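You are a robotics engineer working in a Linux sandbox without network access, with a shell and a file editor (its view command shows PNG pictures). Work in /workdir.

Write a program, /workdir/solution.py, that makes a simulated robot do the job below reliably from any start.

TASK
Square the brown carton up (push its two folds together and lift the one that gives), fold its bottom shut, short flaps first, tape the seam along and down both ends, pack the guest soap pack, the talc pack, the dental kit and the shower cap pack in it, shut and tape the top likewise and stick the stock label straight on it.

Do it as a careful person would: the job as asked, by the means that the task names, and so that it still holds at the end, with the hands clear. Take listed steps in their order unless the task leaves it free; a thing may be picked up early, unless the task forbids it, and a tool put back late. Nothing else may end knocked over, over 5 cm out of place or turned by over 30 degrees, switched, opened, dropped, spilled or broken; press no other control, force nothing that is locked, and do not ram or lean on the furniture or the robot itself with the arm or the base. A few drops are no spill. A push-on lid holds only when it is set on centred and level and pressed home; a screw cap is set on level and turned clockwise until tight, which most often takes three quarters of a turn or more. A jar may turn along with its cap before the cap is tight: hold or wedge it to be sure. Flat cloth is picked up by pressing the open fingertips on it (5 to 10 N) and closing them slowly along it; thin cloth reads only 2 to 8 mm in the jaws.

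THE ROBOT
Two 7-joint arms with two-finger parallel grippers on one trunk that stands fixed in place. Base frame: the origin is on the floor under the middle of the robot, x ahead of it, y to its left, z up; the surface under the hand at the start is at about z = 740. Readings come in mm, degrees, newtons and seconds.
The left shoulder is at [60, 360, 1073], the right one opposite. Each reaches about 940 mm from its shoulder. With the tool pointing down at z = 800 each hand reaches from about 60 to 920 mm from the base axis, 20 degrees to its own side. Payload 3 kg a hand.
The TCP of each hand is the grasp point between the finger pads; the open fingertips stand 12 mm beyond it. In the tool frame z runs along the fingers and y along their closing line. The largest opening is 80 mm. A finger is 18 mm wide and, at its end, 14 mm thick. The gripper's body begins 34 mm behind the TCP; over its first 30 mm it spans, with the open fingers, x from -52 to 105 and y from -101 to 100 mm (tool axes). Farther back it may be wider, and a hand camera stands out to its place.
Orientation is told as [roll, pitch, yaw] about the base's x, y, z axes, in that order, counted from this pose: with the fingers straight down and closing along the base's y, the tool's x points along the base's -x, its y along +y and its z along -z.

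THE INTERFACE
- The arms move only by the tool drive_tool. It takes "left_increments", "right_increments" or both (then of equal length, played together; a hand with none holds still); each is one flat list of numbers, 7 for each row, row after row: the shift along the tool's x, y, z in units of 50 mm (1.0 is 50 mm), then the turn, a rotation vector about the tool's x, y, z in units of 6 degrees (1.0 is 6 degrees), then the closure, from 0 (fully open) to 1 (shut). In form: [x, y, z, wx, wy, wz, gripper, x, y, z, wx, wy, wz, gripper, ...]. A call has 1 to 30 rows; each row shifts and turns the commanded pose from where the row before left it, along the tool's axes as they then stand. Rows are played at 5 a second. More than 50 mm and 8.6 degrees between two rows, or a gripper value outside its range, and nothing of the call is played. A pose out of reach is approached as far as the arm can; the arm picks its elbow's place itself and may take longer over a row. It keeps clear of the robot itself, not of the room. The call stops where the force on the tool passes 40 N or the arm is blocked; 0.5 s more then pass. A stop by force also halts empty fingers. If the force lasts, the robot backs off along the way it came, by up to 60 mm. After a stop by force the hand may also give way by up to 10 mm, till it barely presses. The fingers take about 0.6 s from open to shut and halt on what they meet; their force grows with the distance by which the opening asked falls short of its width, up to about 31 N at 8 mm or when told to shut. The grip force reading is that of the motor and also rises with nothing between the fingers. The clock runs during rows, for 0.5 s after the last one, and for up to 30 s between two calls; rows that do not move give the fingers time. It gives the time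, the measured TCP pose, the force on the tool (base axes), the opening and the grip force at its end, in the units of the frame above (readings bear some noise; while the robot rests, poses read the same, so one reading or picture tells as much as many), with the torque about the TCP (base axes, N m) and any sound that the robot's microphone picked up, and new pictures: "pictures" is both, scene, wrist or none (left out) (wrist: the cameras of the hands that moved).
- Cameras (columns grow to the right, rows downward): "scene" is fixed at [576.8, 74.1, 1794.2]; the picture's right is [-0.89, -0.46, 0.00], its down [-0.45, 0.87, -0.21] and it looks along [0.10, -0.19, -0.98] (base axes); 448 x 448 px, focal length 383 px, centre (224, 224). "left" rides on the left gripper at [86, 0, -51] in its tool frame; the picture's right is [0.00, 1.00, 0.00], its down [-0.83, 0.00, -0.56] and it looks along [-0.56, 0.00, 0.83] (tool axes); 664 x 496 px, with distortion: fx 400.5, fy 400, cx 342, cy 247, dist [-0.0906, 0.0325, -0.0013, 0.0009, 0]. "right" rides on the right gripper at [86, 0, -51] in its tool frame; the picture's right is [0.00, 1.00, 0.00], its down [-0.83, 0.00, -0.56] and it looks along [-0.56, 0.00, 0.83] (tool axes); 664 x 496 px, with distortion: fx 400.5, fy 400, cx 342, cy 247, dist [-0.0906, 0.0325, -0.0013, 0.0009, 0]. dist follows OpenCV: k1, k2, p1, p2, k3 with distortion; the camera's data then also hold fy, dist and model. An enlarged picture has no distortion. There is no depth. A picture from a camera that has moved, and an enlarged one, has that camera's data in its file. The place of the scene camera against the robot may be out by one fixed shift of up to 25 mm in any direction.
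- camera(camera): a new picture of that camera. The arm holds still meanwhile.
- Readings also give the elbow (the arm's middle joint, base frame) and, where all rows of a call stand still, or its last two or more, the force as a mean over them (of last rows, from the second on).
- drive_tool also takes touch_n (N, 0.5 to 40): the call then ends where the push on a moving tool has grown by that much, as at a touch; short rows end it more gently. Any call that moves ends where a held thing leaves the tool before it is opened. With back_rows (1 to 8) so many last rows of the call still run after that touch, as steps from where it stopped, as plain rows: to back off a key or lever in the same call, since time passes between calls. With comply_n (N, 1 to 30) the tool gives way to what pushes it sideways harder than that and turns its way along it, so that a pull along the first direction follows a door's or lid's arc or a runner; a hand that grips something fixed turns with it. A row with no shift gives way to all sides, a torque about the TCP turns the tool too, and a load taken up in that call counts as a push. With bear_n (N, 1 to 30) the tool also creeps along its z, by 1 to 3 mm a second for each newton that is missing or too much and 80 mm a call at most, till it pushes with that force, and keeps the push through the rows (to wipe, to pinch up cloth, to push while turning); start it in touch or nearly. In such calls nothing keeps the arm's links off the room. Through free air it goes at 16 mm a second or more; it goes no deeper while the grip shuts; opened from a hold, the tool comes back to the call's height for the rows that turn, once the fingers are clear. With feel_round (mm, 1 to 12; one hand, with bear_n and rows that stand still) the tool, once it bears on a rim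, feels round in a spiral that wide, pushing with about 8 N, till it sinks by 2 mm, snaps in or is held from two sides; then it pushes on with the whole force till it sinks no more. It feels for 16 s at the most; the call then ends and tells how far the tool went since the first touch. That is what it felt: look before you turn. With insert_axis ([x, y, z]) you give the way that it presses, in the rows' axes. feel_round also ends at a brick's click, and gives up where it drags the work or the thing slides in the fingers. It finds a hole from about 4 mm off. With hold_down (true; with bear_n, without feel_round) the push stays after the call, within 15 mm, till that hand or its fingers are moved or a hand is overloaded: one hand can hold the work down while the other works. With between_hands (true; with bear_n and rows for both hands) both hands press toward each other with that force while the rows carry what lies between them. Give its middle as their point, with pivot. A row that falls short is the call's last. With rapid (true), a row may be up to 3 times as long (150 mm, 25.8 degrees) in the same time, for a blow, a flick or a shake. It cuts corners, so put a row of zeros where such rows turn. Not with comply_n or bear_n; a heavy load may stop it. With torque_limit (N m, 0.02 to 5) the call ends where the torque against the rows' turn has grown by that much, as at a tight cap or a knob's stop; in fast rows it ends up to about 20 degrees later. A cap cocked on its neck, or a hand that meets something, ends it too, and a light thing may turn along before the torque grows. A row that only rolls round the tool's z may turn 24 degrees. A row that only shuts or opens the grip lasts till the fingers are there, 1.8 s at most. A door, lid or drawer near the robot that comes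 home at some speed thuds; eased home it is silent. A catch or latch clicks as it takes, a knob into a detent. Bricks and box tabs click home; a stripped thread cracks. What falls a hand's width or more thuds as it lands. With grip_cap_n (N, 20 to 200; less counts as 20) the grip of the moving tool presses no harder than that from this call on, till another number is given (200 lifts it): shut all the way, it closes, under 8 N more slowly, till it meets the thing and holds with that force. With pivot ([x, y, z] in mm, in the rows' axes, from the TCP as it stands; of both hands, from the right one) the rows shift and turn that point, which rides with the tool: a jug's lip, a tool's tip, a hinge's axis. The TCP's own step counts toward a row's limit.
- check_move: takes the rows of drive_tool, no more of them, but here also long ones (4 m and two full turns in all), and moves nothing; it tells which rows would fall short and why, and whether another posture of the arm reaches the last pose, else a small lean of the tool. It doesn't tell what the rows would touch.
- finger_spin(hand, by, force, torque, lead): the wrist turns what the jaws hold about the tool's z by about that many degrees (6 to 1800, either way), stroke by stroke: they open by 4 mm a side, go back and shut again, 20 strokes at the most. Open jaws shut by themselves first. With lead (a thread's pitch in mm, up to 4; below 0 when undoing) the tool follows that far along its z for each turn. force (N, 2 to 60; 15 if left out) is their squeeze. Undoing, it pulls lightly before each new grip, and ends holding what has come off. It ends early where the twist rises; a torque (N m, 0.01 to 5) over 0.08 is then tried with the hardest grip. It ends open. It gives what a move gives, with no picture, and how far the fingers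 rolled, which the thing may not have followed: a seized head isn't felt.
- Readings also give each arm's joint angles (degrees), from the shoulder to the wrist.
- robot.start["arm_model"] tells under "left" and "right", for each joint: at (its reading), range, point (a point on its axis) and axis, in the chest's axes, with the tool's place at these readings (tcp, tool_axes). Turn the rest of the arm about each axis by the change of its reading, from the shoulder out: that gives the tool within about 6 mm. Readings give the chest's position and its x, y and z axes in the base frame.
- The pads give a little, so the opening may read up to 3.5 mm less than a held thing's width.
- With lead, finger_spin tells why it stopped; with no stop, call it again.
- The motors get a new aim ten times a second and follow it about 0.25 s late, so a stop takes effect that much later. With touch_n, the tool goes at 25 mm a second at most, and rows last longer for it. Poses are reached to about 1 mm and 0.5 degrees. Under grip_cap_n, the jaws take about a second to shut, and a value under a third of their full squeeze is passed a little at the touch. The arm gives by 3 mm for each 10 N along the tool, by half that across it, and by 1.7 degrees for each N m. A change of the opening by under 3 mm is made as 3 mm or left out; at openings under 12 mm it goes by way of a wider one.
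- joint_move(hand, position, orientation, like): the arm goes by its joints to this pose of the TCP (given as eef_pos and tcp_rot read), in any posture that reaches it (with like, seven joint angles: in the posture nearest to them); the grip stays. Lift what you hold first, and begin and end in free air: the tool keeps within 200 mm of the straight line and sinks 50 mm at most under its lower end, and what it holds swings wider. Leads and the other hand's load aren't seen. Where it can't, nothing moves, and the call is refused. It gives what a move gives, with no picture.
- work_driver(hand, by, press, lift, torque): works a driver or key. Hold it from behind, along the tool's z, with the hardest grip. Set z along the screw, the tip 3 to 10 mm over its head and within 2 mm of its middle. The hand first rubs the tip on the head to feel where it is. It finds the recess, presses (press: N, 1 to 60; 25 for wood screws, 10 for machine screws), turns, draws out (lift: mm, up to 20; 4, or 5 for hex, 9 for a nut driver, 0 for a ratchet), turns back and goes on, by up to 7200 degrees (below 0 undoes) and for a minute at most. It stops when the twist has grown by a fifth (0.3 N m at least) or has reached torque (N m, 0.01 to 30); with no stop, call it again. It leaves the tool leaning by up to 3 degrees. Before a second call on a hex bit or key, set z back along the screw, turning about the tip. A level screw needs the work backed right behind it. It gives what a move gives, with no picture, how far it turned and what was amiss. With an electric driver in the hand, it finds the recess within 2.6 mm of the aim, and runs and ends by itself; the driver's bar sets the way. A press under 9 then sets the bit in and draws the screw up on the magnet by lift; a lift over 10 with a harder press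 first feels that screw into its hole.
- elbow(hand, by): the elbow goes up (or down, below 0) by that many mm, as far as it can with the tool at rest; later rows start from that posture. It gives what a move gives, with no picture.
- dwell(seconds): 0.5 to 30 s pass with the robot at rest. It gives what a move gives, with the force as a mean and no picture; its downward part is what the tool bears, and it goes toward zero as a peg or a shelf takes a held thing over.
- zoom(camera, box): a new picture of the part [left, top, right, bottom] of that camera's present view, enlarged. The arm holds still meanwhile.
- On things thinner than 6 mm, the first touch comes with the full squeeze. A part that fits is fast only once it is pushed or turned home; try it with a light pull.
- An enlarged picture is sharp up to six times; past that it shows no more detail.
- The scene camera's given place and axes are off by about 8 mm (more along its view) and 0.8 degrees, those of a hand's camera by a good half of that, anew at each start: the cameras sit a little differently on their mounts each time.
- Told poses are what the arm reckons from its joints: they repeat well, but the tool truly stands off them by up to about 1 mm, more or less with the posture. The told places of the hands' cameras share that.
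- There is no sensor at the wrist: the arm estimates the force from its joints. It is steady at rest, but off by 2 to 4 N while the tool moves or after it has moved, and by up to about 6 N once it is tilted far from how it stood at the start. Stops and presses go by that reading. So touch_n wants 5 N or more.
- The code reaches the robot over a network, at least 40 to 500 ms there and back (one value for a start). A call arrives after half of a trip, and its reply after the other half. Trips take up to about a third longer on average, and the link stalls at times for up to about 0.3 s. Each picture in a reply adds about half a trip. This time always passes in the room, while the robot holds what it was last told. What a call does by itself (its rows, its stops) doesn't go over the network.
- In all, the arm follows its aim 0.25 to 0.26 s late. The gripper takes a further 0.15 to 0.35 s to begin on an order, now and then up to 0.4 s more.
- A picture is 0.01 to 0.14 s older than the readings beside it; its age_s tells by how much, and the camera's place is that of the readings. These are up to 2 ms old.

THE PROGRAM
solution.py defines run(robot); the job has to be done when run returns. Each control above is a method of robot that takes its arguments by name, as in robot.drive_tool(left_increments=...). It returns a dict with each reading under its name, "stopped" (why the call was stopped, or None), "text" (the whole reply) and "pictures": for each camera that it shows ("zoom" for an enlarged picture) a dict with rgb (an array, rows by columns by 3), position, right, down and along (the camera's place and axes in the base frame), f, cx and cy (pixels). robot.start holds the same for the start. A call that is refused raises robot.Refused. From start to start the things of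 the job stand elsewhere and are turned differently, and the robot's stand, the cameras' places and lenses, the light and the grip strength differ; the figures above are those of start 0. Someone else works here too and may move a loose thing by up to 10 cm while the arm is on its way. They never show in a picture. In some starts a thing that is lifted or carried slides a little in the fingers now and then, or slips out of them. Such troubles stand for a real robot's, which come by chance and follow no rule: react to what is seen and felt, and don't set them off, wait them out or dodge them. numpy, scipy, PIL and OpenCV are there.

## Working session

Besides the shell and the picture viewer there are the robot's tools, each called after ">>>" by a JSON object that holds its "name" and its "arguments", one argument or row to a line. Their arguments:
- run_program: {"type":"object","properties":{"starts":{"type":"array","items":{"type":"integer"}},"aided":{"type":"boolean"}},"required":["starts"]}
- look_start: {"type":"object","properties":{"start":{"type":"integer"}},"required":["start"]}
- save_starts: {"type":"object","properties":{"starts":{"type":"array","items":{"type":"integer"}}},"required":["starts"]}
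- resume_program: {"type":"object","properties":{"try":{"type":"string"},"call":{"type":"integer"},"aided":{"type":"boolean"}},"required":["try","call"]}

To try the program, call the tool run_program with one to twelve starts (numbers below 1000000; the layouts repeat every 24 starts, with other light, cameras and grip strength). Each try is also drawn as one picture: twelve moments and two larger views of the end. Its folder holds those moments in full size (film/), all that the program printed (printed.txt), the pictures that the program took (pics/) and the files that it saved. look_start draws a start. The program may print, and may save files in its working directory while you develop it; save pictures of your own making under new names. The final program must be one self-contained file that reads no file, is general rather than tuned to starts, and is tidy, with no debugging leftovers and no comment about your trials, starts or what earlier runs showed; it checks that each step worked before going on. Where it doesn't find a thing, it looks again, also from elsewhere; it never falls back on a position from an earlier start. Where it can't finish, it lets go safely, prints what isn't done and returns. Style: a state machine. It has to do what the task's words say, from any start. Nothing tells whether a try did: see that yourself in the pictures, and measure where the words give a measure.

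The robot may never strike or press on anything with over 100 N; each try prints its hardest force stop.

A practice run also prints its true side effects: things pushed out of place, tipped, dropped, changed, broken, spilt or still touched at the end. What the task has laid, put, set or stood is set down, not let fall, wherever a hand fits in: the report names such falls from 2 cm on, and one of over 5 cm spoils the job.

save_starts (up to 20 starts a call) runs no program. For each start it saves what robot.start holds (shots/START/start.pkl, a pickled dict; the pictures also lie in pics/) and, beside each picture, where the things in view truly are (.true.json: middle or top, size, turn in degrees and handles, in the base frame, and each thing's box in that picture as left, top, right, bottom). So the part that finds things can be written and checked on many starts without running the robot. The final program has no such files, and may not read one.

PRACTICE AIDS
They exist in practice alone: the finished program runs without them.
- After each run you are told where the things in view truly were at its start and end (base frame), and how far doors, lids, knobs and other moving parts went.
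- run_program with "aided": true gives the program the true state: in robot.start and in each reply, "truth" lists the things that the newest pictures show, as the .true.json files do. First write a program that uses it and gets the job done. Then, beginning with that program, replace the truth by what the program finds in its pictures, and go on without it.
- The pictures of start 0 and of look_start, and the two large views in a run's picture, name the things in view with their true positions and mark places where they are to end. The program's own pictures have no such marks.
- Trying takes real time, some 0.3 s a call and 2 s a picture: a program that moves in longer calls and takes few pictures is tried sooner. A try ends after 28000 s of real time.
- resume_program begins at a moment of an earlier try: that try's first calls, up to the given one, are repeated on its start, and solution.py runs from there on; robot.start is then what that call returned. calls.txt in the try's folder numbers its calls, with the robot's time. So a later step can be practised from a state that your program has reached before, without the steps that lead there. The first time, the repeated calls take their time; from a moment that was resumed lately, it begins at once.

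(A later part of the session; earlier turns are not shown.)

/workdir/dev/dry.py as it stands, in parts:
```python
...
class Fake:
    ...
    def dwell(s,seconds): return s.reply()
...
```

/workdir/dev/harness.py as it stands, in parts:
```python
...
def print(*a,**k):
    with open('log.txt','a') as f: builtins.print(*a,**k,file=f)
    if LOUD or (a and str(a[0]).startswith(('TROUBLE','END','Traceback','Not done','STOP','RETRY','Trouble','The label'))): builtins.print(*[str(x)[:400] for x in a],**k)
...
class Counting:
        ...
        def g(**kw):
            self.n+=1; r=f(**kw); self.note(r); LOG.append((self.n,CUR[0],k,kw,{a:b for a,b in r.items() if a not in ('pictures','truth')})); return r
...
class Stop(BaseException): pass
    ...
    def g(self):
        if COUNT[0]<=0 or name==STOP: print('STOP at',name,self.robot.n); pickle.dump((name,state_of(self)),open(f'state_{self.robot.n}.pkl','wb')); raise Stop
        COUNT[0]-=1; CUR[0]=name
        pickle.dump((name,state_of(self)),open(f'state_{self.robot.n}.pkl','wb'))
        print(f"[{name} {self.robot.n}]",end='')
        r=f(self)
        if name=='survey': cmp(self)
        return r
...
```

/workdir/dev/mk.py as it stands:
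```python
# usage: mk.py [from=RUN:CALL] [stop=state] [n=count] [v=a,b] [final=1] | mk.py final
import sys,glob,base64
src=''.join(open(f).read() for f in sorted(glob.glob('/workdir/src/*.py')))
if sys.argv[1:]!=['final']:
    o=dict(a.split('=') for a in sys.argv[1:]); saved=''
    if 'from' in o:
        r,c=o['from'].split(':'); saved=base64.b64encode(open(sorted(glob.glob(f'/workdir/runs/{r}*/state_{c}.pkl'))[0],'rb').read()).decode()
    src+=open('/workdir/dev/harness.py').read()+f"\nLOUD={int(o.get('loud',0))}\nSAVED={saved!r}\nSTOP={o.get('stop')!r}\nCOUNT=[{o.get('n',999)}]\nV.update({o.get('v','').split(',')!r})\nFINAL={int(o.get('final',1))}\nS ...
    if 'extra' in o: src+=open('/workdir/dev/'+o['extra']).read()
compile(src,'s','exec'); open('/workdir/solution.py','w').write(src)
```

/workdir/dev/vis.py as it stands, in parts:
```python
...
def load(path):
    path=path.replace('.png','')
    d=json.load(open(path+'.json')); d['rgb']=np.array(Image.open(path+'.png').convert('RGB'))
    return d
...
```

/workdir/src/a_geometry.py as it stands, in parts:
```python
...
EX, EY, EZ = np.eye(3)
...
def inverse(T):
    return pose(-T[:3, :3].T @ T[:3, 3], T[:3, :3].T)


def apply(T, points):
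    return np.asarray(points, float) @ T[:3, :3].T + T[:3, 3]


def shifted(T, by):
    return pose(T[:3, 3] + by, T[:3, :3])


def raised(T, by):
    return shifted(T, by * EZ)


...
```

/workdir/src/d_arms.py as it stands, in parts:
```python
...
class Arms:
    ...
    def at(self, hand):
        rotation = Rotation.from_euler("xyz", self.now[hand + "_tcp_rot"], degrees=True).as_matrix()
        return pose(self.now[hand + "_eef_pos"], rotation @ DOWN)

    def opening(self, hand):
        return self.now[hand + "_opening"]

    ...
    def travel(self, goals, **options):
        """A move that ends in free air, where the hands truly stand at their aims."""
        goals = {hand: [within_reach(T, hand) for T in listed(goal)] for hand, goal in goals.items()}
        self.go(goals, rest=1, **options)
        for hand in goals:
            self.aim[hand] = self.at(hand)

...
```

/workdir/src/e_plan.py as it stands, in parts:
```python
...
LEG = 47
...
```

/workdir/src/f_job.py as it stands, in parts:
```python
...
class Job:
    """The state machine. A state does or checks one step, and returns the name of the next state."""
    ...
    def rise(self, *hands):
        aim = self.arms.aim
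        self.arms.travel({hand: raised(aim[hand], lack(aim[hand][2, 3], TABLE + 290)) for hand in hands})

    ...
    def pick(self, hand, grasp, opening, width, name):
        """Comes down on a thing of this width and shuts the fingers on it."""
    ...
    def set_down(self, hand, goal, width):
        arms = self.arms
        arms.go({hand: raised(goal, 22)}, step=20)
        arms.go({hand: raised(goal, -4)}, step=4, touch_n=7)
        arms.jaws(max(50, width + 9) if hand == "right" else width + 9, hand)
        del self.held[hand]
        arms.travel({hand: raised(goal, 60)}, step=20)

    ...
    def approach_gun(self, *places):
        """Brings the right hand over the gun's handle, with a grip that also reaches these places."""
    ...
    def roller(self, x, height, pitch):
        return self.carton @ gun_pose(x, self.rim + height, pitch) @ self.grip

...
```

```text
truly, at the start (base frame, mm): brown carton middle [648.0, -271.0, 742.0], turned -92.0 degrees; guest soap pack middle [769.0, -43.0, 756.0], turned -90.0 degrees; brown carton inside top [603.0, -269.0, 818.0], turned -92.0 degrees; talc pack middle [607.0, -4.0, 757.0], turned -115.0 degrees; dental kit middle [686.0, -65.0, 754.0], turned -86.0 degrees; shower cap pack middle [582.0, 106.0, 754.0], turned 54.0 degrees; stock label middle [871.0, -49.0, 815.0], turned -109.0 degrees; brown carton back bottom flap middle [553.0, -417.0, 751.0], turned to 0.0 degrees (shut 90.0, open 0.0); brown carton back wall middle [642.0, -421.0, 751.0], turned to 178.0 degrees (shut 90.0, open 0.0); brown carton front bottom flap middle [559.0, -267.0, 742.0], turned to 0.0 degrees (shut 90.0, open 0.0); brown carton left bottom flap middle [564.0, -232.0, 748.0], turned to 0.0 degrees (shut 90.0, open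 0.0); brown carton back top flap middle [730.0, -424.0, 751.0], turned to 0.0 degrees (shut 90.0, open 0.0); brown carton left wall middle [649.0, -236.0, 748.0], turned to 2.0 degrees (shut 90.0, open 0.0); brown carton front top flap middle [736.0, -274.0, 742.0], turned to 0.0 degrees (shut 90.0, open 0.0); brown carton left top flap middle [734.0, -239.0, 748.0], turned to 0.0 degrees (shut 90.0, open 0.0); label feeder middle [895.0, -57.0, 777.0], turned -109.0 degrees
truly, at the end (base frame, mm): brown carton middle [636.0, -246.0, 792.0], turned -178.0 degrees; stock label middle [637.0, -137.0, 845.0], turned -88.0 degrees; brown carton front top flap middle [635.0, -208.0, 843.0], turned to 90.2 degrees (shut 90.0, open 0.0); brown carton back top flap middle [630.0, -131.0, 843.0], turned to 90.2 degrees (shut 90.0, open 0.0); brown carton back wall middle [629.0, -93.0, 792.0], turned to 90.9 degrees (shut 90.0, open 0.0); brown carton left top flap middle [706.0, -167.0, 839.0], turned to 89.9 degrees (shut 90.0, open 0.0); brown carton right top flap middle [559.0, -171.0, 839.0], turned to 89.9 degrees (shut 90.0, open 0.0); brown carton left wall middle [745.0, -166.0, 792.0], turned to 89.1 degrees (shut 90.0, open 0.0); brown carton right wall middle [521.0, -173.0, 792.0], turned to 89.1 degrees (shut 90.0, open 0.0); brown carton front bottom flap middle [635.0, -208.0, 742.0], turned to 90.0 degrees (shut 90.0, open 0.0); brown carton back bottom flap middle [630.0, -131.0, 742.0], turned to 90.0 degrees (shut 90.0, open 0.0); label feeder middle [895.0, -57.0, 777.0], turned -109.0 degrees
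truly, parts that move: brown carton back bottom flap turns from 90 (shut) to 0 (open) degrees: 0 at the start, 0 to 90.3 on the way, 90 at the end; brown carton back wall turns from 90 (shut) to 0 (open) degrees: 178 at the start, 45 to 178 on the way, 90.9 at the end; brown carton front bottom flap turns from 90 (shut) to 0 (open) degrees: 0 at the start, -0.1 to 90.3 on the way, 90 at the end; brown carton left bottom flap turns from 90 (shut) to 0 (open) degrees: 0 at the start, 0 to 143.1 on the way, 89.7 at the end; brown carton back top flap turns from 90 (shut) to 0 (open) degrees: 0 at the start, -75.6 to 90.3 on the way, 90.2 at the end; brown carton left wall turns from 90 (shut) to 0 (open) degrees: 2 at the start, 2 to 135 on the way, 89.1 at the end; brown carton front top flap turns from 90 (shut) to 0 (open) degrees: 0 at the start, -73.4 to 90.3 on the way, 90.2 at the end; brown carton left top flap turns from 90 (shut) to 0 (open) degrees: 0 at the start, -74.2 to 138.8 on the way, 89.9 at the end
END 426 957.1

start 1: the program ran to its end; ended at 469 s after 129 calls; force stops 0; side effects: none; picture: runs/075_start1/film.png
truly, at the start (base frame, mm): brown carton middle [696.0, -190.0, 742.0], turned -93.0 degrees; guest soap pack middle [490.0, 92.0, 756.0], turned 52.0 degrees; brown carton inside top [651.0, -188.0, 818.0], turned -93.0 degrees; talc pack middle [725.0, 215.0, 757.0], turned 79.0 degrees; dental kit middle [612.0, -33.0, 754.0], turned -179.0 degrees; shower cap pack middle [544.0, 216.0, 754.0], turned -146.0 degrees; stock label middle [745.0, 50.0, 815.0], turned -90.0 degrees; brown carton front bottom flap middle [607.0, -186.0, 742.0], turned to 0.0 degrees (shut 90.0, open 0.0); brown carton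 back bottom flap middle [600.0, -336.0, 751.0], turned to 0.0 degrees (shut 90.0, open 0.0); brown carton left bottom flap middle [613.0, -151.0, 748.0], turned to 0.0 degrees (shut 90.0, open 0.0); brown carton right bottom flap middle [602.0, -371.0, 744.0], turned to -0.0 degrees (shut 90.0, open 0.0); brown carton back wall middle [689.0, -340.0, 751.0], turned to 178.0 degrees (shut 90.0, open 0.0); brown carton left wall middle [697.0, -155.0, 748.0], turned to 2.0 degrees (shut 90.0, open 0.0); label feeder middle [771.0, 50.0, 777.0], turned -90.0 degrees; brown carton left top flap middle [782.0, -159.0, 748.0], turned to 0.0 degrees (shut 90.0, open 0.0); brown carton front top flap middle [784.0, -194.0, 742.0], turned to 0.0 degrees (shut 90.0, open 0.0)
truly, at the end (base frame, mm): brown carton middle [473.0, -159.0, 866.0], turned -90.0 degrees; guest soap pack middle [490.0, 92.0, 756.0], turned 52.0 degrees; brown carton inside top [550.0, -159.0, 911.0], turned -90.0 degrees; talc pack middle [725.0, 215.0, 757.0], turned 79.0 degrees; dental kit middle [636.0, 120.0, 754.0], turned 120.0 degrees; shower cap pack middle [544.0, 216.0, 754.0], turned -146.0 degrees; stock label middle [745.0, 50.0, 815.0], turned -90.0 degrees; brown carton right bottom flap middle [551.0, -234.0, 915.0], turned to 86.8 degrees (shut 90.0, open 0.0); brown carton left bottom flap middle [549.0, -87.0, 911.0], turned to 94.0 degrees (shut 90.0, open 0.0); brown carton right wall middle [551.0, -272.0, 866.0], turned to 88.5 degrees (shut 90.0, open 0.0); brown carton left wall middle [550.0, -49.0, 866.0], turned to 88.5 degrees (shut 90.0, open 0.0); brown carton back bottom flap middle [627.0, -162.0, 955.0], turned to 0.1 degrees (shut 90.0, open 0.0); brown carton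 front bottom flap middle [474.0, -159.0, 955.0], turned to 0.1 degrees (shut 90.0, open 0.0); brown carton back wall middle [627.0, -162.0, 866.0], turned to 91.5 degrees (shut 90.0, open 0.0); brown carton right top flap middle [551.0, -272.0, 782.0], turned to -0.0 degrees (shut 90.0, open 0.0); brown carton left top flap middle [550.0, -49.0, 782.0], turned to 0.0 degrees (shut 90.0, open 0.0)
truly, parts that move: brown carton front bottom flap turns from 90 (shut) to 0 (open) degrees: 0 at the start, 0 to 0.1 on the way, 0.1 at the end; brown carton back bottom flap turns from 90 (shut) to 0 (open) degrees: 0 at the start, 0 to 0.1 on the way, 0.1 at the end; brown carton left bottom flap turns from 90 (shut) to 0 (open) degrees: 0 at the start, 0 to 154.4 on the way, 94 at the end; brown carton right bottom flap turns from 90 (shut) to 0 (open) degrees: -0 at the start, -0 to 143.1 on the way, 86.8 at the end; brown carton back wall turns from 90 (shut) to 0 (open) degrees: 178 at the start, 45 to 178 on the way, 91.5 at the end; brown carton left wall turns from 90 (shut) to 0 (open) degrees: 2 at the start, 2 to 135 on the way, 88.5 at the end; brown carton left top flap turns from 90 (shut) to 0 (open) degrees: 0 at the start, 0 to 0 on the way, 0 at the end; brown carton front top flap turns from 90 (shut) to 0 (open) degrees: 0 at the start, 0 to 0.1 on the way, 0.1 at the end
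Not done: shut and tape the bottom; pack the talc pack; pack the guest soap pack; pack the shower cap pack; pack the dental kit; shut and tape the top; stick the label on
END 128 468.4
```

```bash
cd /workdir/dev; for s in 13 18 20 10; do echo "== $s"; grep -a -A14 -m1 'take_gun' /workdir/runs/075_start$s/log.txt | cut -c1-330 | tail -15 | cut -c1-260; done 2>&1 | head -70
```

```text
== 13
[fold_long 109][take_gun 126]  gun [ 686. -579.] 21 s=0.81[tape 132]
    #133 R p=[ 687. -520. 1077.] e=[0. 0. 0.] F=[ 0.8 -0.3 -0.5] o=0.0 thud stopped in row 7 (right hand): the held thing left the tool; the commanded pose is now the measured oneTrouble in tape: stopped in row 7 (right hand): the held thing left the tool; the
[recover 133][check_gun 139]  gun [ 762. -497.] 1 s=0.73  gun [ 763. -498.] 0 s=0.80[put_gun_back 147][check_gun 152]  gun [ 688. -578.] 21 s=0.80[check_tape 155]  fits 0.59 0.59  C [ 572. -200.] 5 s=0.59 a=90 e=[ 2.6 -0.7] -0.3 W=88.9 B[88 . 53 53] T[. . 1 1]
[fold_long 158][take_gun 174]  gun [ 689. -578.] 21 s=0.80[tape 180]Trouble in tape: the roller does not meet the carton
[recover 195][check_gun 207]  gun [ 691. -577.] 21 s=0.79[check_tape 210]  fits 0.60 0.60  C [ 562. -197.] 4 s=0.60 a=90 e=[-0.1  2.7] -1.0 W=88.1 B[89 . 53 53] T[. . 1 2] t90
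[fold_long 213][take_gun 230]  gun [ 691. -577.] 21 s=0.80
    #236 R p=[ 668. -604.  949.] e=[0. 0. 0.] F=[-0.5  0.3 -0.6] o=0.0 ripripsnapthud stopped in row 8 (right hand): the held thing left the tool; the commanded pose is now the measured oneTrouble in take_gun: stopped in row 8 (right hand): the held thing left
[recover 236][take_gun 239]  gun [ 705. -666.] 52 s=0.79  gun [ 704. -666.] 52 s=0.81[tape 247]
    #248 R p=[ 719. -393. 1164.] e=[0. 0. 0.] F=[-3.7 -1.2 -0.5] o=0.0 thud stopped in row 19 (right hand): the held thing left the tool; the commanded pose is now the measured oneTrouble in tape: stopped in row 19 (right hand): the held thing left the tool; t
[recover 248][check_gun 254]  gun [ 707. -713.] 40 s=0.00  gun [ 844. -294.] -11 s=0.00  gun [ 860. -304.] -4 s=0.00  gun [ 851. -282.] -111 s=0.00  gun [ 693. -666.] 40 s=0.00Trouble in check_gun: the tape gun is not to be found
[recover 268][check_gun 274]  gun [ 712. -709.] 39 s=0.00  gun [ 848. -295.] -9 s=0.00  gun [ 816. -324.] -16 s=0.00  gun [ 851. -282.] -111 s=0.00  gun [ 700. -664.] 50 s=0.00Trouble in check_gun: the tape gun is not to be found
[recover 288][check_gun 294]  gun [ 702. -704.] 38 s=0.00  gun [ 841. -296.] -16 s=0.00  gun [ 860. -304.] -4 s=0.00  gun [ 851. -282.] -111 s=0.00  gun [ 702. -661.] 65 s=0.00Trouble in check_gun: the tape gun is not to be found
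[recover 308][give_up 314]Not done: shut and tape the bottom; pack the talc pack; pack the guest soap pack; pack the shower cap pack; pack the dental kit; shut and tape the top; stick the label on
END 320 606.0
W=88 B[89 89 53 53] T[. -0 . 1] t90
== 18
[fold_long 109][take_gun 125]  gun [ 827. -652.] 24 s=0.79[tape 131] meet_wall=122.000 meet_wall=-118.000[put_gun_back 165][check_gun 170]  gun [ 828. -651.] 24 s=0.79[check_tape 173]  fits 0.53 0.53  C [ 672. -140.] -7 s=0.53 a=90 e=[-0.7  4.9] -0.3 W=89 B[90
 shows=1.000[flip 176] between_hands=1.098 between_hands=9.396[check_flip 185]  fits 0.61 0.61  C [ 694. -143.] -14 s=0.61 a=90 e=[1.3 1.9] -0.1 W=89 B[. . 90 90] T[0 -0 1 0] t90
 shows=0.000[splay 188][check_splay 192]  fits 0.60 0.60  C [ 695. -137.] -14 s=0.60 a=90 e=[1.1 1.9] -0.1 W=89 B[. . 90 .] T[0 -0 -36 -38] t90
 flap_edges=0.170[turn_carton 195][check_place 202]  fits 0.56 0.56  C [ 673. -148.] -2 s=0.56 a=90 e=[0.8 1.2] -1.3 W=89 B[90 90 . .] T[0 -0 -36 -38] t90
[splay 205][check_splay 209]  fits 0.56 0.56  C [ 673. -146.] -5 s=0.56 a=90 e=[1.9 2.8] -1.9 W=89 B[90 90 . .] T[-38 -38 -36 -38] t90
 flap_edges=0.092[pack 212]  pack talc [743. 211.] 89 (88, 48, 34) s=0.73[check_pack 225]  fits 0.55 0.55  C [ 673. -145.] -5 s=0.55 a=90 e=[1.9 3.5] -1.9 W=89 B[90 90 . .] T[-38 -38 -36 -38] t90 tal=[-62, 10, 24]t0
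 shows=0.166[pack 228]  pack gues [643. 320.] 30 (84, 54, 32) s=0.64
    #239 L p=[ 680. -156.  784.] e=[-1.1  0.1 -0.2] F=[ 0.6 -0.4 -0.8] o=63.6 snap the left forearm leant on something, up to 5 N
    #240 L p=[ 678. -157.  840.] e=[-1.6  0.2 -1.2] F=[-0.6 -0.1 -0.7] o=63.6 snap the left forearm leant on something, up to 5 N[check_pack 241]  fits 0.57 0.57  C [ 676. -155.] -8 s=0.57 a=90 e=[0.5 2.2] -1.2 W=89 B[90 90 . .] T[-38 -38 -36 -38] t90 tal=[-72
 shows=0.122[pack 244]  pack show [645. 180.] 90 (70, 50, 28) s=0.67[check_pack 257]  fits 0.57 0.57  C [ 678. -153.] -9 s=0.57 a=90 e=[2.2 3.5] -2.1 W=89 B[90 90 . .] T[-38 -38 -36 -38] t90 tal=[-72, 10, 24]t0 gue=[1, 4, 20]t0 sho=[2, 5, 50]t0
 shows=0.146[pack 260]  pack dent [866. 301.] 180 (125, 36, 28) s=0.73[check_pack 273]  fits 0.55 0.55  C [ 677. -155.] -8 s=0.55 a=90 e=[1.2 2.1] -1.2 W=89 B[90 90 . .] T[-38 -38 -36 -38] t90 tal=[-72, 10, 24]t0 gue=[1, 4, 20]t0 sho=[2, 5, 50]t0 den=[-2, 7, 7
 shows=0.158[fold_short 276][check_short_flaps 282]  fits 0.54 0.54  C [ 678. -155.] -6 s=0.54 a=90 e=[1.9 0.3] -0.5 W=89 B[90 . . .] T[84 88 -36 -38] t90 tal=[-71, 9, 24]t0 gue=[1, 4, 19]t0 sho=[3, 6, 49]t0 den=[-1, 8, 77]t0
 shows=1.000 shows=1.000 flap_edges=0.585[turn_carton 285][check_place 292]  fits 0.57 0.57  C [ 677. -148.] -5 s=0.57 a=90 e=[2.3 1.8] -0.3 W=89 B[. . 90 90] T[84 88 -36 -30] t90 tal=[-73, 10, 24]t0 gue=[0, 4, 19]t0 sho=[2, 5, 49]t0 den=[-2, 8, 77]t0
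[fold_long 295][take_gun 311]  gun [ 828. -652.] 24 s=0.78[tape 317]
    #318 R p=[ 848. -214. 1075.] e=[0. 0. 0.] F=[ 1.7  0.2 -0.4] o=0.0  stopped in row 24 (right hand): the held thing left the tool; the commanded pose is now the measured oneTrouble in tape: stopped in row 24 (right hand): the held thing left the tool; the c
== 20
[fold_long 117][take_gun 134]  gun [ 647. -539.] 8 s=0.81[tape 140]
    #141 R p=[ 772. -382. 1183.] e=[0. 0. 0.] F=[ 3.2 -1.  -0.1] o=0.0 thud stopped in row 18 (right hand): the held thing left the tool; the commanded pose is now the measured oneTrouble in tape: stopped in row 18 (right hand): the held thing left the tool; t
[recover 141][check_gun 147]  gun [ 645. -557.] 1 s=0.00  gun [ 658. -519.] 2 s=0.00  gun [ 725. -335.] -2 s=0.00  gun [ 836. -228.] -111 s=0.00  gun [ 652. -523.] 15 s=0.00Trouble in check_gun: the tape gun is not to be found
[recover 161][check_gun 167]  gun [ 638. -554.] -3 s=0.00  gun [ 661. -519.] 4 s=0.00  gun [ 725. -336.] -3 s=0.00  gun [ 799. -275.] -1 s=0.00  gun [ 636. -559.] 7 s=0.00Trouble in check_gun: the tape gun is not to be found
[recover 181][check_gun 187]  gun [ 644. -560.] -7 s=0.00  gun [ 665. -513.] 18 s=0.00  gun [ 724. -337.] -3 s=0.00  gun [ 833. -230.] -108 s=0.00  gun [ 653. -521.] -4 s=0.00Trouble in check_gun: the tape gun is not to be found
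[recover 201][check_gun 207]  gun [ 640. -540.] -4 s=0.00  gun [ 664. -515.] -3 s=0.00  gun [ 724. -337.] -3 s=0.00  gun [ 839. -231.] -115 s=0.00  gun [ 665. -516.] -5 s=0.00Trouble in check_gun: the tape gun is not to be found
[recover 221][check_gun 227]  gun [ 635. -544.] -2 s=0.00  gun [ 627. -530.] 8 s=0.00  gun [ 740. -341.] -6 s=0.00  gun [ 839. -230.] -116 s=0.00  gun [ 668. -514.] 12 s=0.00Trouble in check_gun: the tape gun is not to be found
[recover 241][check_gun 247]  gun [ 630. -540.] 6 s=0.00  gun [ 645. -531.] 19 s=0.00  gun [ 725. -337.] -3 s=0.00  gun [ 839. -231.] -117 s=0.00  gun [ 663. -527.] -7 s=0.00Trouble in check_gun: the tape gun is not to be found
[recover 261][give_up 267]Not done: shut and tape the bottom; pack the talc pack; pack the guest soap pack; pack the shower cap pack; pack the dental kit; shut and tape the top; stick the label on
END 273 517.2
W=88.6 B[88 88 53 53] T[. 0 . 1] t90
== 10
[fold_long 98][take_gun 114]  gun [ 814. -560.] 35 s=0.81[tape 120]
    #121 R p=[ 802. -495. 1077.] e=[0. 0. 0.] F=[ 1.3 -2.4 -4.1] o=22.0  right hand out of reach, approached as far as the arm can: row 8 (row 8: the arm is stretched; short by 16.0 mm and 8.0 degrees)Trouble in tape: a hand cannot reach its place
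[recover 121]
    #123 R p=[ 799. -592.  920.] e=[0. 0. 0.] F=[ 1.1  0.8 -0.6] o=0.0  stopped in row 11 (right hand): the held thing left the tool; the commanded pose is now the measured oneTrouble in recover: stopped in row 11 (right hand): the held thing left the tool; th
[recover 123][check_gun 129]  gun [ 824. -646.] 54 s=0.77  gun [ 823. -646.] 54 s=0.77
    #134 R p=[ 811. -677.  844.] e=[0. 0. 0.] F=[ 1.5 -0.4  0.4] o=55.7  right hand out of reach, approached as far as the arm can: row 4 (row 4: the arm is stretched; short by 12.0 mm and 0.0 degrees)Trouble in check_gun: a hand cannot reach its place
[recover 134][check_gun 140]  gun [ 822. -646.] 55 s=0.78
    #143 R p=[ 811. -679.  847.] e=[0. 0. 0.] F=[ 0.7  0.  -0.9] o=55.7  right hand out of reach, approached as far as the arm can: row 4 (row 4: the arm is stretched; short by 14.0 mm and 0.0 degrees)Trouble in check_gun: a hand cannot reach its place
[recover 143][check_gun 149]  gun [ 823. -646.] 55 s=0.78
    #152 R p=[ 810. -679.  844.] e=[0. 0. 0.] F=[ 0.5 -1.7  1.6] o=55.7  right hand out of reach, approached as far as the arm can: row 4 (row 4: the arm is stretched; short by 12.0 mm and 0.0 degrees)Trouble in check_gun: a hand cannot reach its place
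[recover 152][check_gun 158]  gun [ 822. -647.] 54 s=0.77
    #161 R p=[ 810. -680.  844.] e=[0. 0. 0.] F=[ 2.2 -2.   0.4] o=55.7  right hand out of reach, approached as far as the arm can: row 4 (row 4: the arm is stretched; short by 12.0 mm and 0.0 degrees)Trouble in check_gun: a hand cannot reach its place
[recover 161][check_gun 167]  gun [ 822. -647.] 55 s=0.77
    #170 R p=[ 810. -680.  844.] e=[0. 0. 0.] F=[ 1.4 -1.2  0.1] o=55.7  right hand out of reach, approached as far as the arm can: row 4 (row 4: the arm is stretched; short by 12.0 mm and 0.0 degrees)Trouble in check_gun: a hand cannot reach its place
[recover 170][check_gun 176]  gun [ 823. -645.] 55 s=0.78
```

```bash
cd /workdir/dev && cat rd.py p.sh last.py
```

```text
# usage: rd.py RUN a b [hands] : readings of calls a..b
import pickle,sys,glob,numpy as np
np.set_printoptions(precision=1,suppress=True,linewidth=200)
run=sorted(glob.glob(f'/workdir/runs/{sys.argv[1]}'))[-1]
st,log=pickle.load(open(run+'/log.pkl','rb'))
a,b=int(sys.argv[2]),int(sys.argv[3]); hands=sys.argv[4] if len(sys.argv)>4 else 'lr'
for n,s,k,kw,r in log:
    if a<=n<=b and "time_s" in r:
        t=f"{n} {s[:6]} {k[:5]} t={r['time_s']:.0f}"
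        for h in ('left','right'):
            if h[0] in hands:
                F=np.array(r.get(h+'_mean force',r[h+'_contact_force']),float)
                t+=f" {h[0].upper()}{np.round(r[h+'_eef_pos'],1)} F{F} o{r[h+'_opening']:.1f}"
                if 'j' in hands: t+=f" j{np.round(r[h+'_joint angles']).astype(int)} e{np.round(r[h+'_elbow']).astype(int)}"
                if 't' in hands: t+=f" T{np.round(r[h+'_torque'],2).tolist()}"
        extra=[l for l in r['text'].split('\n') if not l.startswith(('time_s','left_','right_','chest','left joints','right joints','stops so far','hardest press','heard'))]
        print(t,r.get('heard',''),' / '.join(extra)[:110] if k!='camera' else '')
#!/bin/bash
# print the log of the newest run (or of run $1)
cd /workdir/runs; for d in $(ls -d ${1:-$(ls -d [0-9]* | tail -1)}*); do echo "== $d"; cut -c1-${2:-200} $d/log.txt; done
# usage: last.py run n cols [crop l t r b scale for scene]
from vis import *
import glob,sys
run=sorted(glob.glob(f'/workdir/runs/{sys.argv[1]}*'))[-1]; n=int(sys.argv[2]); cols=int(sys.argv[3])
fs=sorted(glob.glob(run+'/pics/*.png'),key=lambda f:(int(f.split('/')[-1].split('_')[0]),f))[-n:]
ims=[]
for f in fs:
    c=load(f); im=c['rgb']
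    if 'scene' in f:
        if len(sys.argv)>4:
            l,t,r,b=map(int,sys.argv[4:8]); im=im[t:b,l:r]
        s=496/im.shape[0]; im=cv2.resize(im,None,fx=s,fy=s,interpolation=cv2.INTER_CUBIC)
    else:
        g=im.astype(float); g=g/np.percentile(g.reshape(-1,3),97,axis=0)*230; im=g.clip(0,255).astype(np.uint8)
    im=np.ascontiguousarray(im); cv2.putText(im,f.split('/')[-1][:-4],(3,12),0,.45,(255,255,0)); ims.append(im)
save(tile(ims,cols),'/workdir/dev/m1.png')
```

```bash
cd /workdir/dev && grep -n -A26 'def take_gun' src_w8/f_job.py; grep -n -A14 'def take_pack' src_w8/f_job.py;  grep -n -A12 'def set_down' src_w8/f_job.py; grep -n -A8 'def gun_grasp' src_w8/e_plan.py; python3 rd.py 075_start20 136 141 rt;  python3 rd.py 075_start18 127 133 rt; python3 rd.py 075_start18 313 318 rt
```

```text
437:    def take_gun(self):
438-        arms, table = self.arms, self.table
439-        for _ in range(4):
440-            self.grip = gun_grasp(min(13, lack(-10, stretch(table.gun @ gun_grasp(), "right")) / 3))
441-            arms.travel({"right": [raised(table.gun @ self.grip, 260), raised(table.gun @ self.grip, 150)]}, jaws=80)
442-            views = arms.look("right")
443-            seen, score = fit(views, GUN, [table.gun], 15, 8)
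444-            if score < SURE["gun"]:
445-                seen, score = find_gun(views, table.front)
446-            if score < SURE["gun"]:
447-                raise Trouble("the tape gun is not to be found")
448-            moved, table.gun = gap(seen, table.gun)[0], seen
449-            if moved < 15:
450-                break
451-        arms.go({"right": raised(table.gun @ self.grip, 40)}, step=25, jaws=56, rest=1)
452-        if arms.go({"right": table.gun @ self.grip}, step=8, touch_n=12):
453-            raise Trouble("the fingers met something beside the gun's handle")
454-        arms.jaws(0, "right")
455-        if not 17 < arms.opening("right") < 27:
456-            raise Trouble("the gun's handle is not in the fingers")
457-        arms.travel({"right": raised(table.gun @ self.grip, 250)}, step=25)
458-        return "tape"
459-
460-    def roller(self, x, height, pitch):
461-        return self.carton @ gun_pose(x, self.rim + height, pitch) @ self.grip
462-
463-    def tape(self):
154:    def take_pack(self, name, grasp, opening):
155-        arms = self.arms
156-        frame, size = self.table.packs[name]
157-        arms.go({"left": raised(frame @ grasp, 30)}, step=25, jaws=opening, rest=1)
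158-        if arms.go({"left": frame @ grasp}, step=8, touch_n=12):
159-            raise Trouble(f"the fingers met something beside the {name}")
160-        arms.jaws(0, "left")
161-        if abs(arms.opening("left") + 1.5 - size[1]) > 6:
162-            raise Trouble(f"the {name} is not in the fingers")
163-
164-    def set_pack_down(self, name, goal):
165-        arms = self.arms
166-        arms.go({"left": raised(goal, 22)}, step=20)
167-        arms.go({"left": raised(goal, -4)}, step=4, touch_n=7)
168-        arms.jaws(self.table.packs[name][1][1] + 9, "left")
12:def gun_grasp(lean=0.0):
13-    """The hand on the gun's handle, in the gun's frame."""
14-    return pose([-32, -17.5, 31], turn(EY, -lean) @ DOWN)
15-
16-
17-def gun_pose(x, z, pitch):
18-    """The gun with its roller at x along the seam and z above the table, pitched nose down."""
19-    return tip_pose([x, 0, z], turn(EY, pitch) @ turn(EX, 90), ROLLER)
20-
137 take_g drive t=328 R[ 617.1 -560.7  811.4] F[ 0.3  0.5 -0.8] o56.2 T[-0.11, 0.07, 0.18]  
138 take_g drive t=331 R[ 617.  -560.6  771.6] F[ 0.3  1.4 -0.8] o56.2 T[-0.13, 0.06, 0.16]  
139 take_g drive t=332 R[ 617.5 -560.1  771.9] F[-0.2  1.2 -0.7] o21.8 T[-0.26, -0.13, 0.15]  
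140 take_g drive t=335 R[ 617.4 -560.7 1021.8] F[ 0.5  0.3 -4. ] o21.8 T[-0.17, 0.37, 0.0]  
141 tape drive t=340 R[ 771.7 -382.5 1183.3] F[ 3.2 -1.  -0.1] o0.0 T[0.53, 0.22, 0.35] thud stopped in row 18 (right hand): the held thing left the tool; the commanded pose is now the measured one
128 take_g drive t=326 R[ 804.3 -681.3  811.3] F[ 1.6 -1.  -1.9] o55.9 T[0.14, 0.15, 0.04]  
129 take_g drive t=328 R[ 804.4 -681.3  772.2] F[ 2.3  0.5 -1.4] o55.9 T[-0.18, 0.22, -0.06]  
130 take_g drive t=330 R[ 804.1 -681.3  771.8] F[ 2.3  0.2 -0.2] o21.8 T[-0.08, 0.46, -0.02]  
131 take_g drive t=333 R[ 799.4 -677.6 1021.4] F[ 2.7  1.1 -5.4] o21.8 T[-0.31, 0.36, -0.01]  
132 tape drive t=340 R[ 840.2 -167.5 1048.1] F[ 1.5  1.  -4.5] o21.8 T[-0.04, 0.26, 0.1]  
133 tape drive t=342 R[ 833.3 -166.8 1045.7] F[ 0.6  1.1 -4.2] o21.8 T[-0.13, 0.17, 0.01]  
314 take_g drive t=753 R[ 805.5 -680.2  810.8] F[ 1.7  0.4 -1.3] o55.9 T[-0.11, 0.18, -0.11]  
315 take_g drive t=755 R[ 805.4 -680.1  770.8] F[ 2.3 -0.6 -1.8] o55.9 T[0.01, 0.25, 0.01]  
316 take_g drive t=757 R[ 805.7 -680.6  771.2] F[ 2.1 -0.2 -1.4] o21.8 T[-0.22, 0.39, -0.04]  
317 take_g drive t=760 R[ 802.7 -678.9 1020.2] F[ 1.1  0.4 -6. ] o21.8 T[-0.34, 0.19, -0.03]  
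318 tape drive t=766 R[ 848.2 -214.2 1074.9] F[ 1.7  0.2 -0.4] o0.0 T[-0.14, 0.19, 0.1]  stopped in row 24 (right hand): the held thing left the tool; the commanded pose is now the measured one
```

```bash
cd /workdir/dev && python3 - <<'EOF'
import pickle,glob,numpy as np
for run in sorted(glob.glob('/workdir/runs/07[145]_*')):
    try: st,log=pickle.load(open(run+'/log.pkl','rb'))
    except Exception as e: continue
    G=[(r['right_grip_force'],r['right_opening']) for n,s,k,kw,r in log if s in('take_gun','tape','put_gun_back') and 'right_opening' in r and 15<r['right_opening']<30]
    L=[r['left_grip_force'] for n,s,k,kw,r in log if s in('pack','clear_space') and 'left_opening' in r and r['left_grip_force']>8 and r['left_opening']>20]
    drops=[(n,s,r['time_s']) for n,s,k,kw,r in log if 'left the tool' in str(r.get('stopped'))]
    held=sum(b[4]['time_s']-a[4]['time_s'] for a,b in zip(log,log[1:]) if 'time_s' in a[4] and 'time_s' in b[4] and 15<a[4]['right_opening']<30)
    print(run[-12:],'gun grip',np.round(np.median([g[0] for g in G]),1) if G else None,'open',np.round(np.percentile([g[1] for g in G],(0,50,100)),1) if G else None,'packs',np.round(np.median(L),1) if L else None,f'held {held:.0f}s',drops)
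EOF
```

```text
/071_start22 gun grip 40.0 open [21.8 21.8 22.1] packs 39.9 held 173s []
s/074_start0 gun grip None open None packs None held 0s []
/074_start10 gun grip None open None packs None held 0s []
/074_start13 gun grip 23.0 open [22.  22.  22.6] packs 22.8 held 66s []
/074_start16 gun grip 37.8 open [22.  22.  27.4] packs 38.2 held 65s []
/074_start18 gun grip None open None packs 43.8 held 0s []
s/074_start2 gun grip 43.9 open [21.8 21.8 23.8] packs 44.2 held 83s [(156, 'put_gun_back', 358.7)]
/074_start20 gun grip 23.0 open [21.8 21.8 22.6] packs 22.8 held 88s []
/074_start21 gun grip None open None packs 43.7 held 0s []
s/074_start4 gun grip 44.0 open [21.8 21.8 26.3] packs 44.0 held 73s []
s/074_start8 gun grip 34.0 open [22. 22. 22.] packs 34.0 held 184s []
s/075_start0 gun grip 31.0 open [22.  22.  23.2] packs 31.0 held 190s []
s/075_start1 gun grip None open None packs 22.0 held 0s []
/075_start10 gun grip 20.0 open [22. 22. 22.] packs 19.8 held 12s [(123, 'recover', 308.6)]
/075_start13 gun grip 23.0 open [22.  22.  23.2] packs 23.2 held 65s [(133, 'tape', 309.9), (236, 'take_gun', 487.6), (248, 'tape', 509.5)]
/075_start16 gun grip 38.0 open [22.  22.  23.2] packs 37.9 held 404s []
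/075_start18 gun grip 44.0 open [21.8 21.8 21.8] packs 43.9 held 103s [(318, 'tape', 766.1)]
s/075_start2 gun grip 43.9 open [21.8 21.8 21.8] packs 43.7 held 88s []
/075_start20 gun grip 23.0 open [21.8 21.8 21.8] packs 22.7 held 8s [(141, 'tape', 339.8)]
/075_start21 gun grip 44.0 open [21.8 21.8 21.8] packs 43.9 held 185s []
s/075_start4 gun grip 44.0 open [21.8 21.8 22.1] packs 43.8 held 199s []
```

View /workdir/runs/075_start20/film.png

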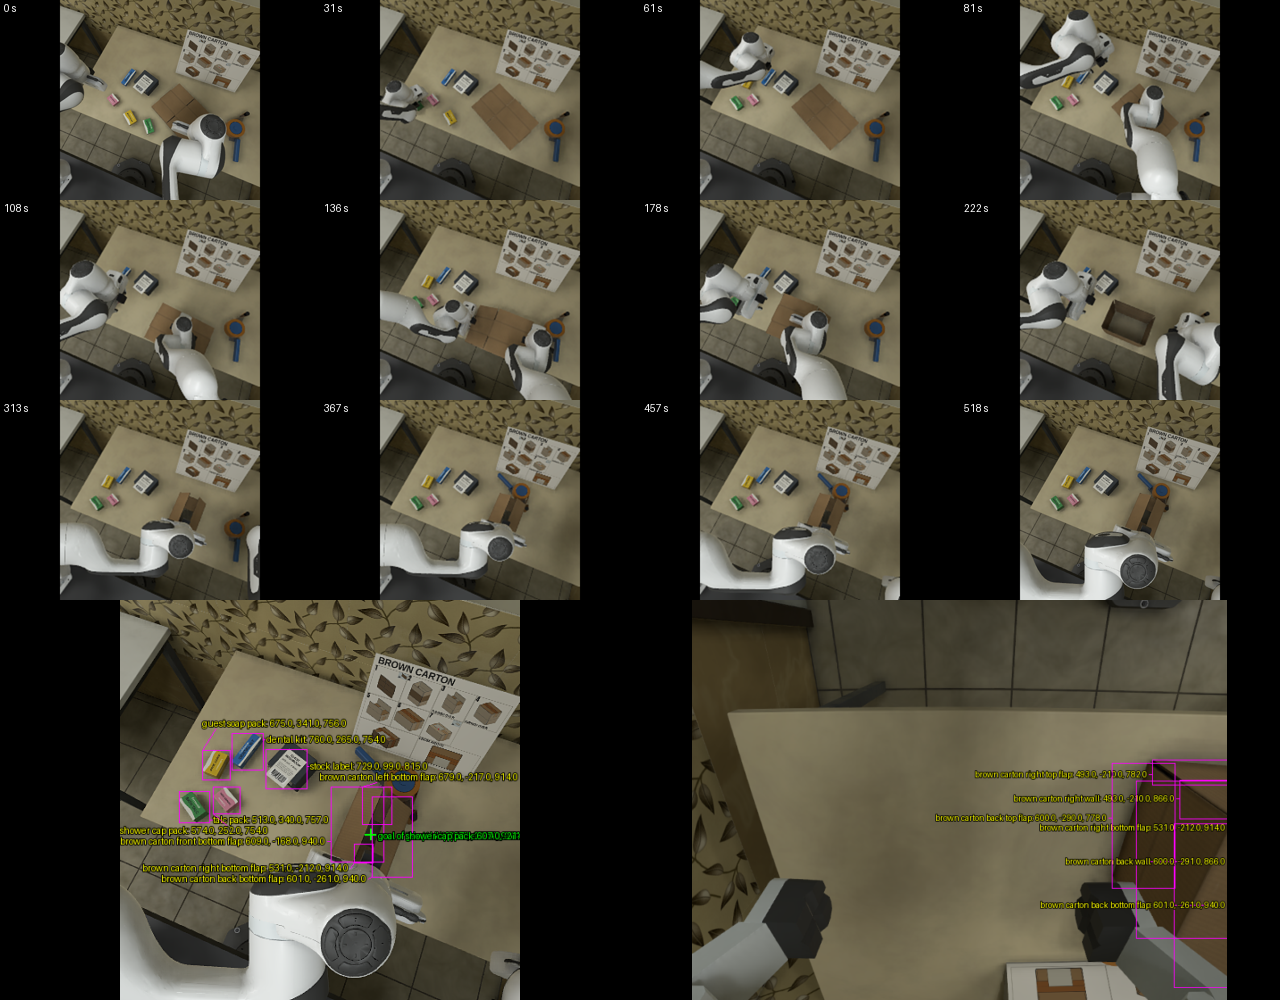

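```bash
cd /workdir/dev && cat > x_gun.py <<'EOF'

def gun_in_hand(job,tag):
    r=job.robot.camera(camera='right'); g=[t for t in r.get('truth',[]) if t['name']=='blue tape gun']
    T=job.arms.at('right')@inverse(job.grip)
    print(f' {tag}', apply(inverse(T),g[0]['centre']).round(1) if g else None, 'o=%.1f'%job.arms.opening('right'), end='')
def _clear(self):
    arms=self.arms; self.carton=self.table.work_place
    for k in range(4):
        try:
            print('\ncycle',k,end='')
            self.approach_gun(); self.gun_place=self.table.gun; grasp=self.table.gun@self.grip
            self.pick("right", grasp, 56, 23.5, "gun's handle"); gun_in_hand(self,'held'); print(' grip',arms.now['right_grip_force'],end='')
            arms.travel({"right": raised(grasp, 250)}, step=25); gun_in_hand(self,'up')
            if k==1: self.robot.dwell(seconds=10); gun_in_hand(self,'10s')
            arms.travel({"right": [shifted(self.roller(130, 90, 90), -160 * EY), self.roller(142, 40, 90), self.roller(140, -LEG, 90)]},step=30); gun_in_hand(self,'far')
            arms.travel({"right": [self.roller(140, 60, 90),self.roller(-50, 60, 33)]}); gun_in_hand(self,'near')
            arms.travel({"right": [shifted(self.roller(-100, 90, 70), -160 * EY),raised(grasp,250),raised(grasp,25)]}); gun_in_hand(self,'back')
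            self.set_down('right',grasp,23.5)
        except Trouble as e:
            print(' XX',str(e)[:70],end=''); self.held.clear(); arms.aim['right']=arms.at('right'); self.rise('right')
            if 'found' in str(e): break
    return 'done'
Job.clear_space=_clear
EOF
cd /workdir && python3 dev/mk.py extra=x_gun.py final=0
```

```text
(no output)
```

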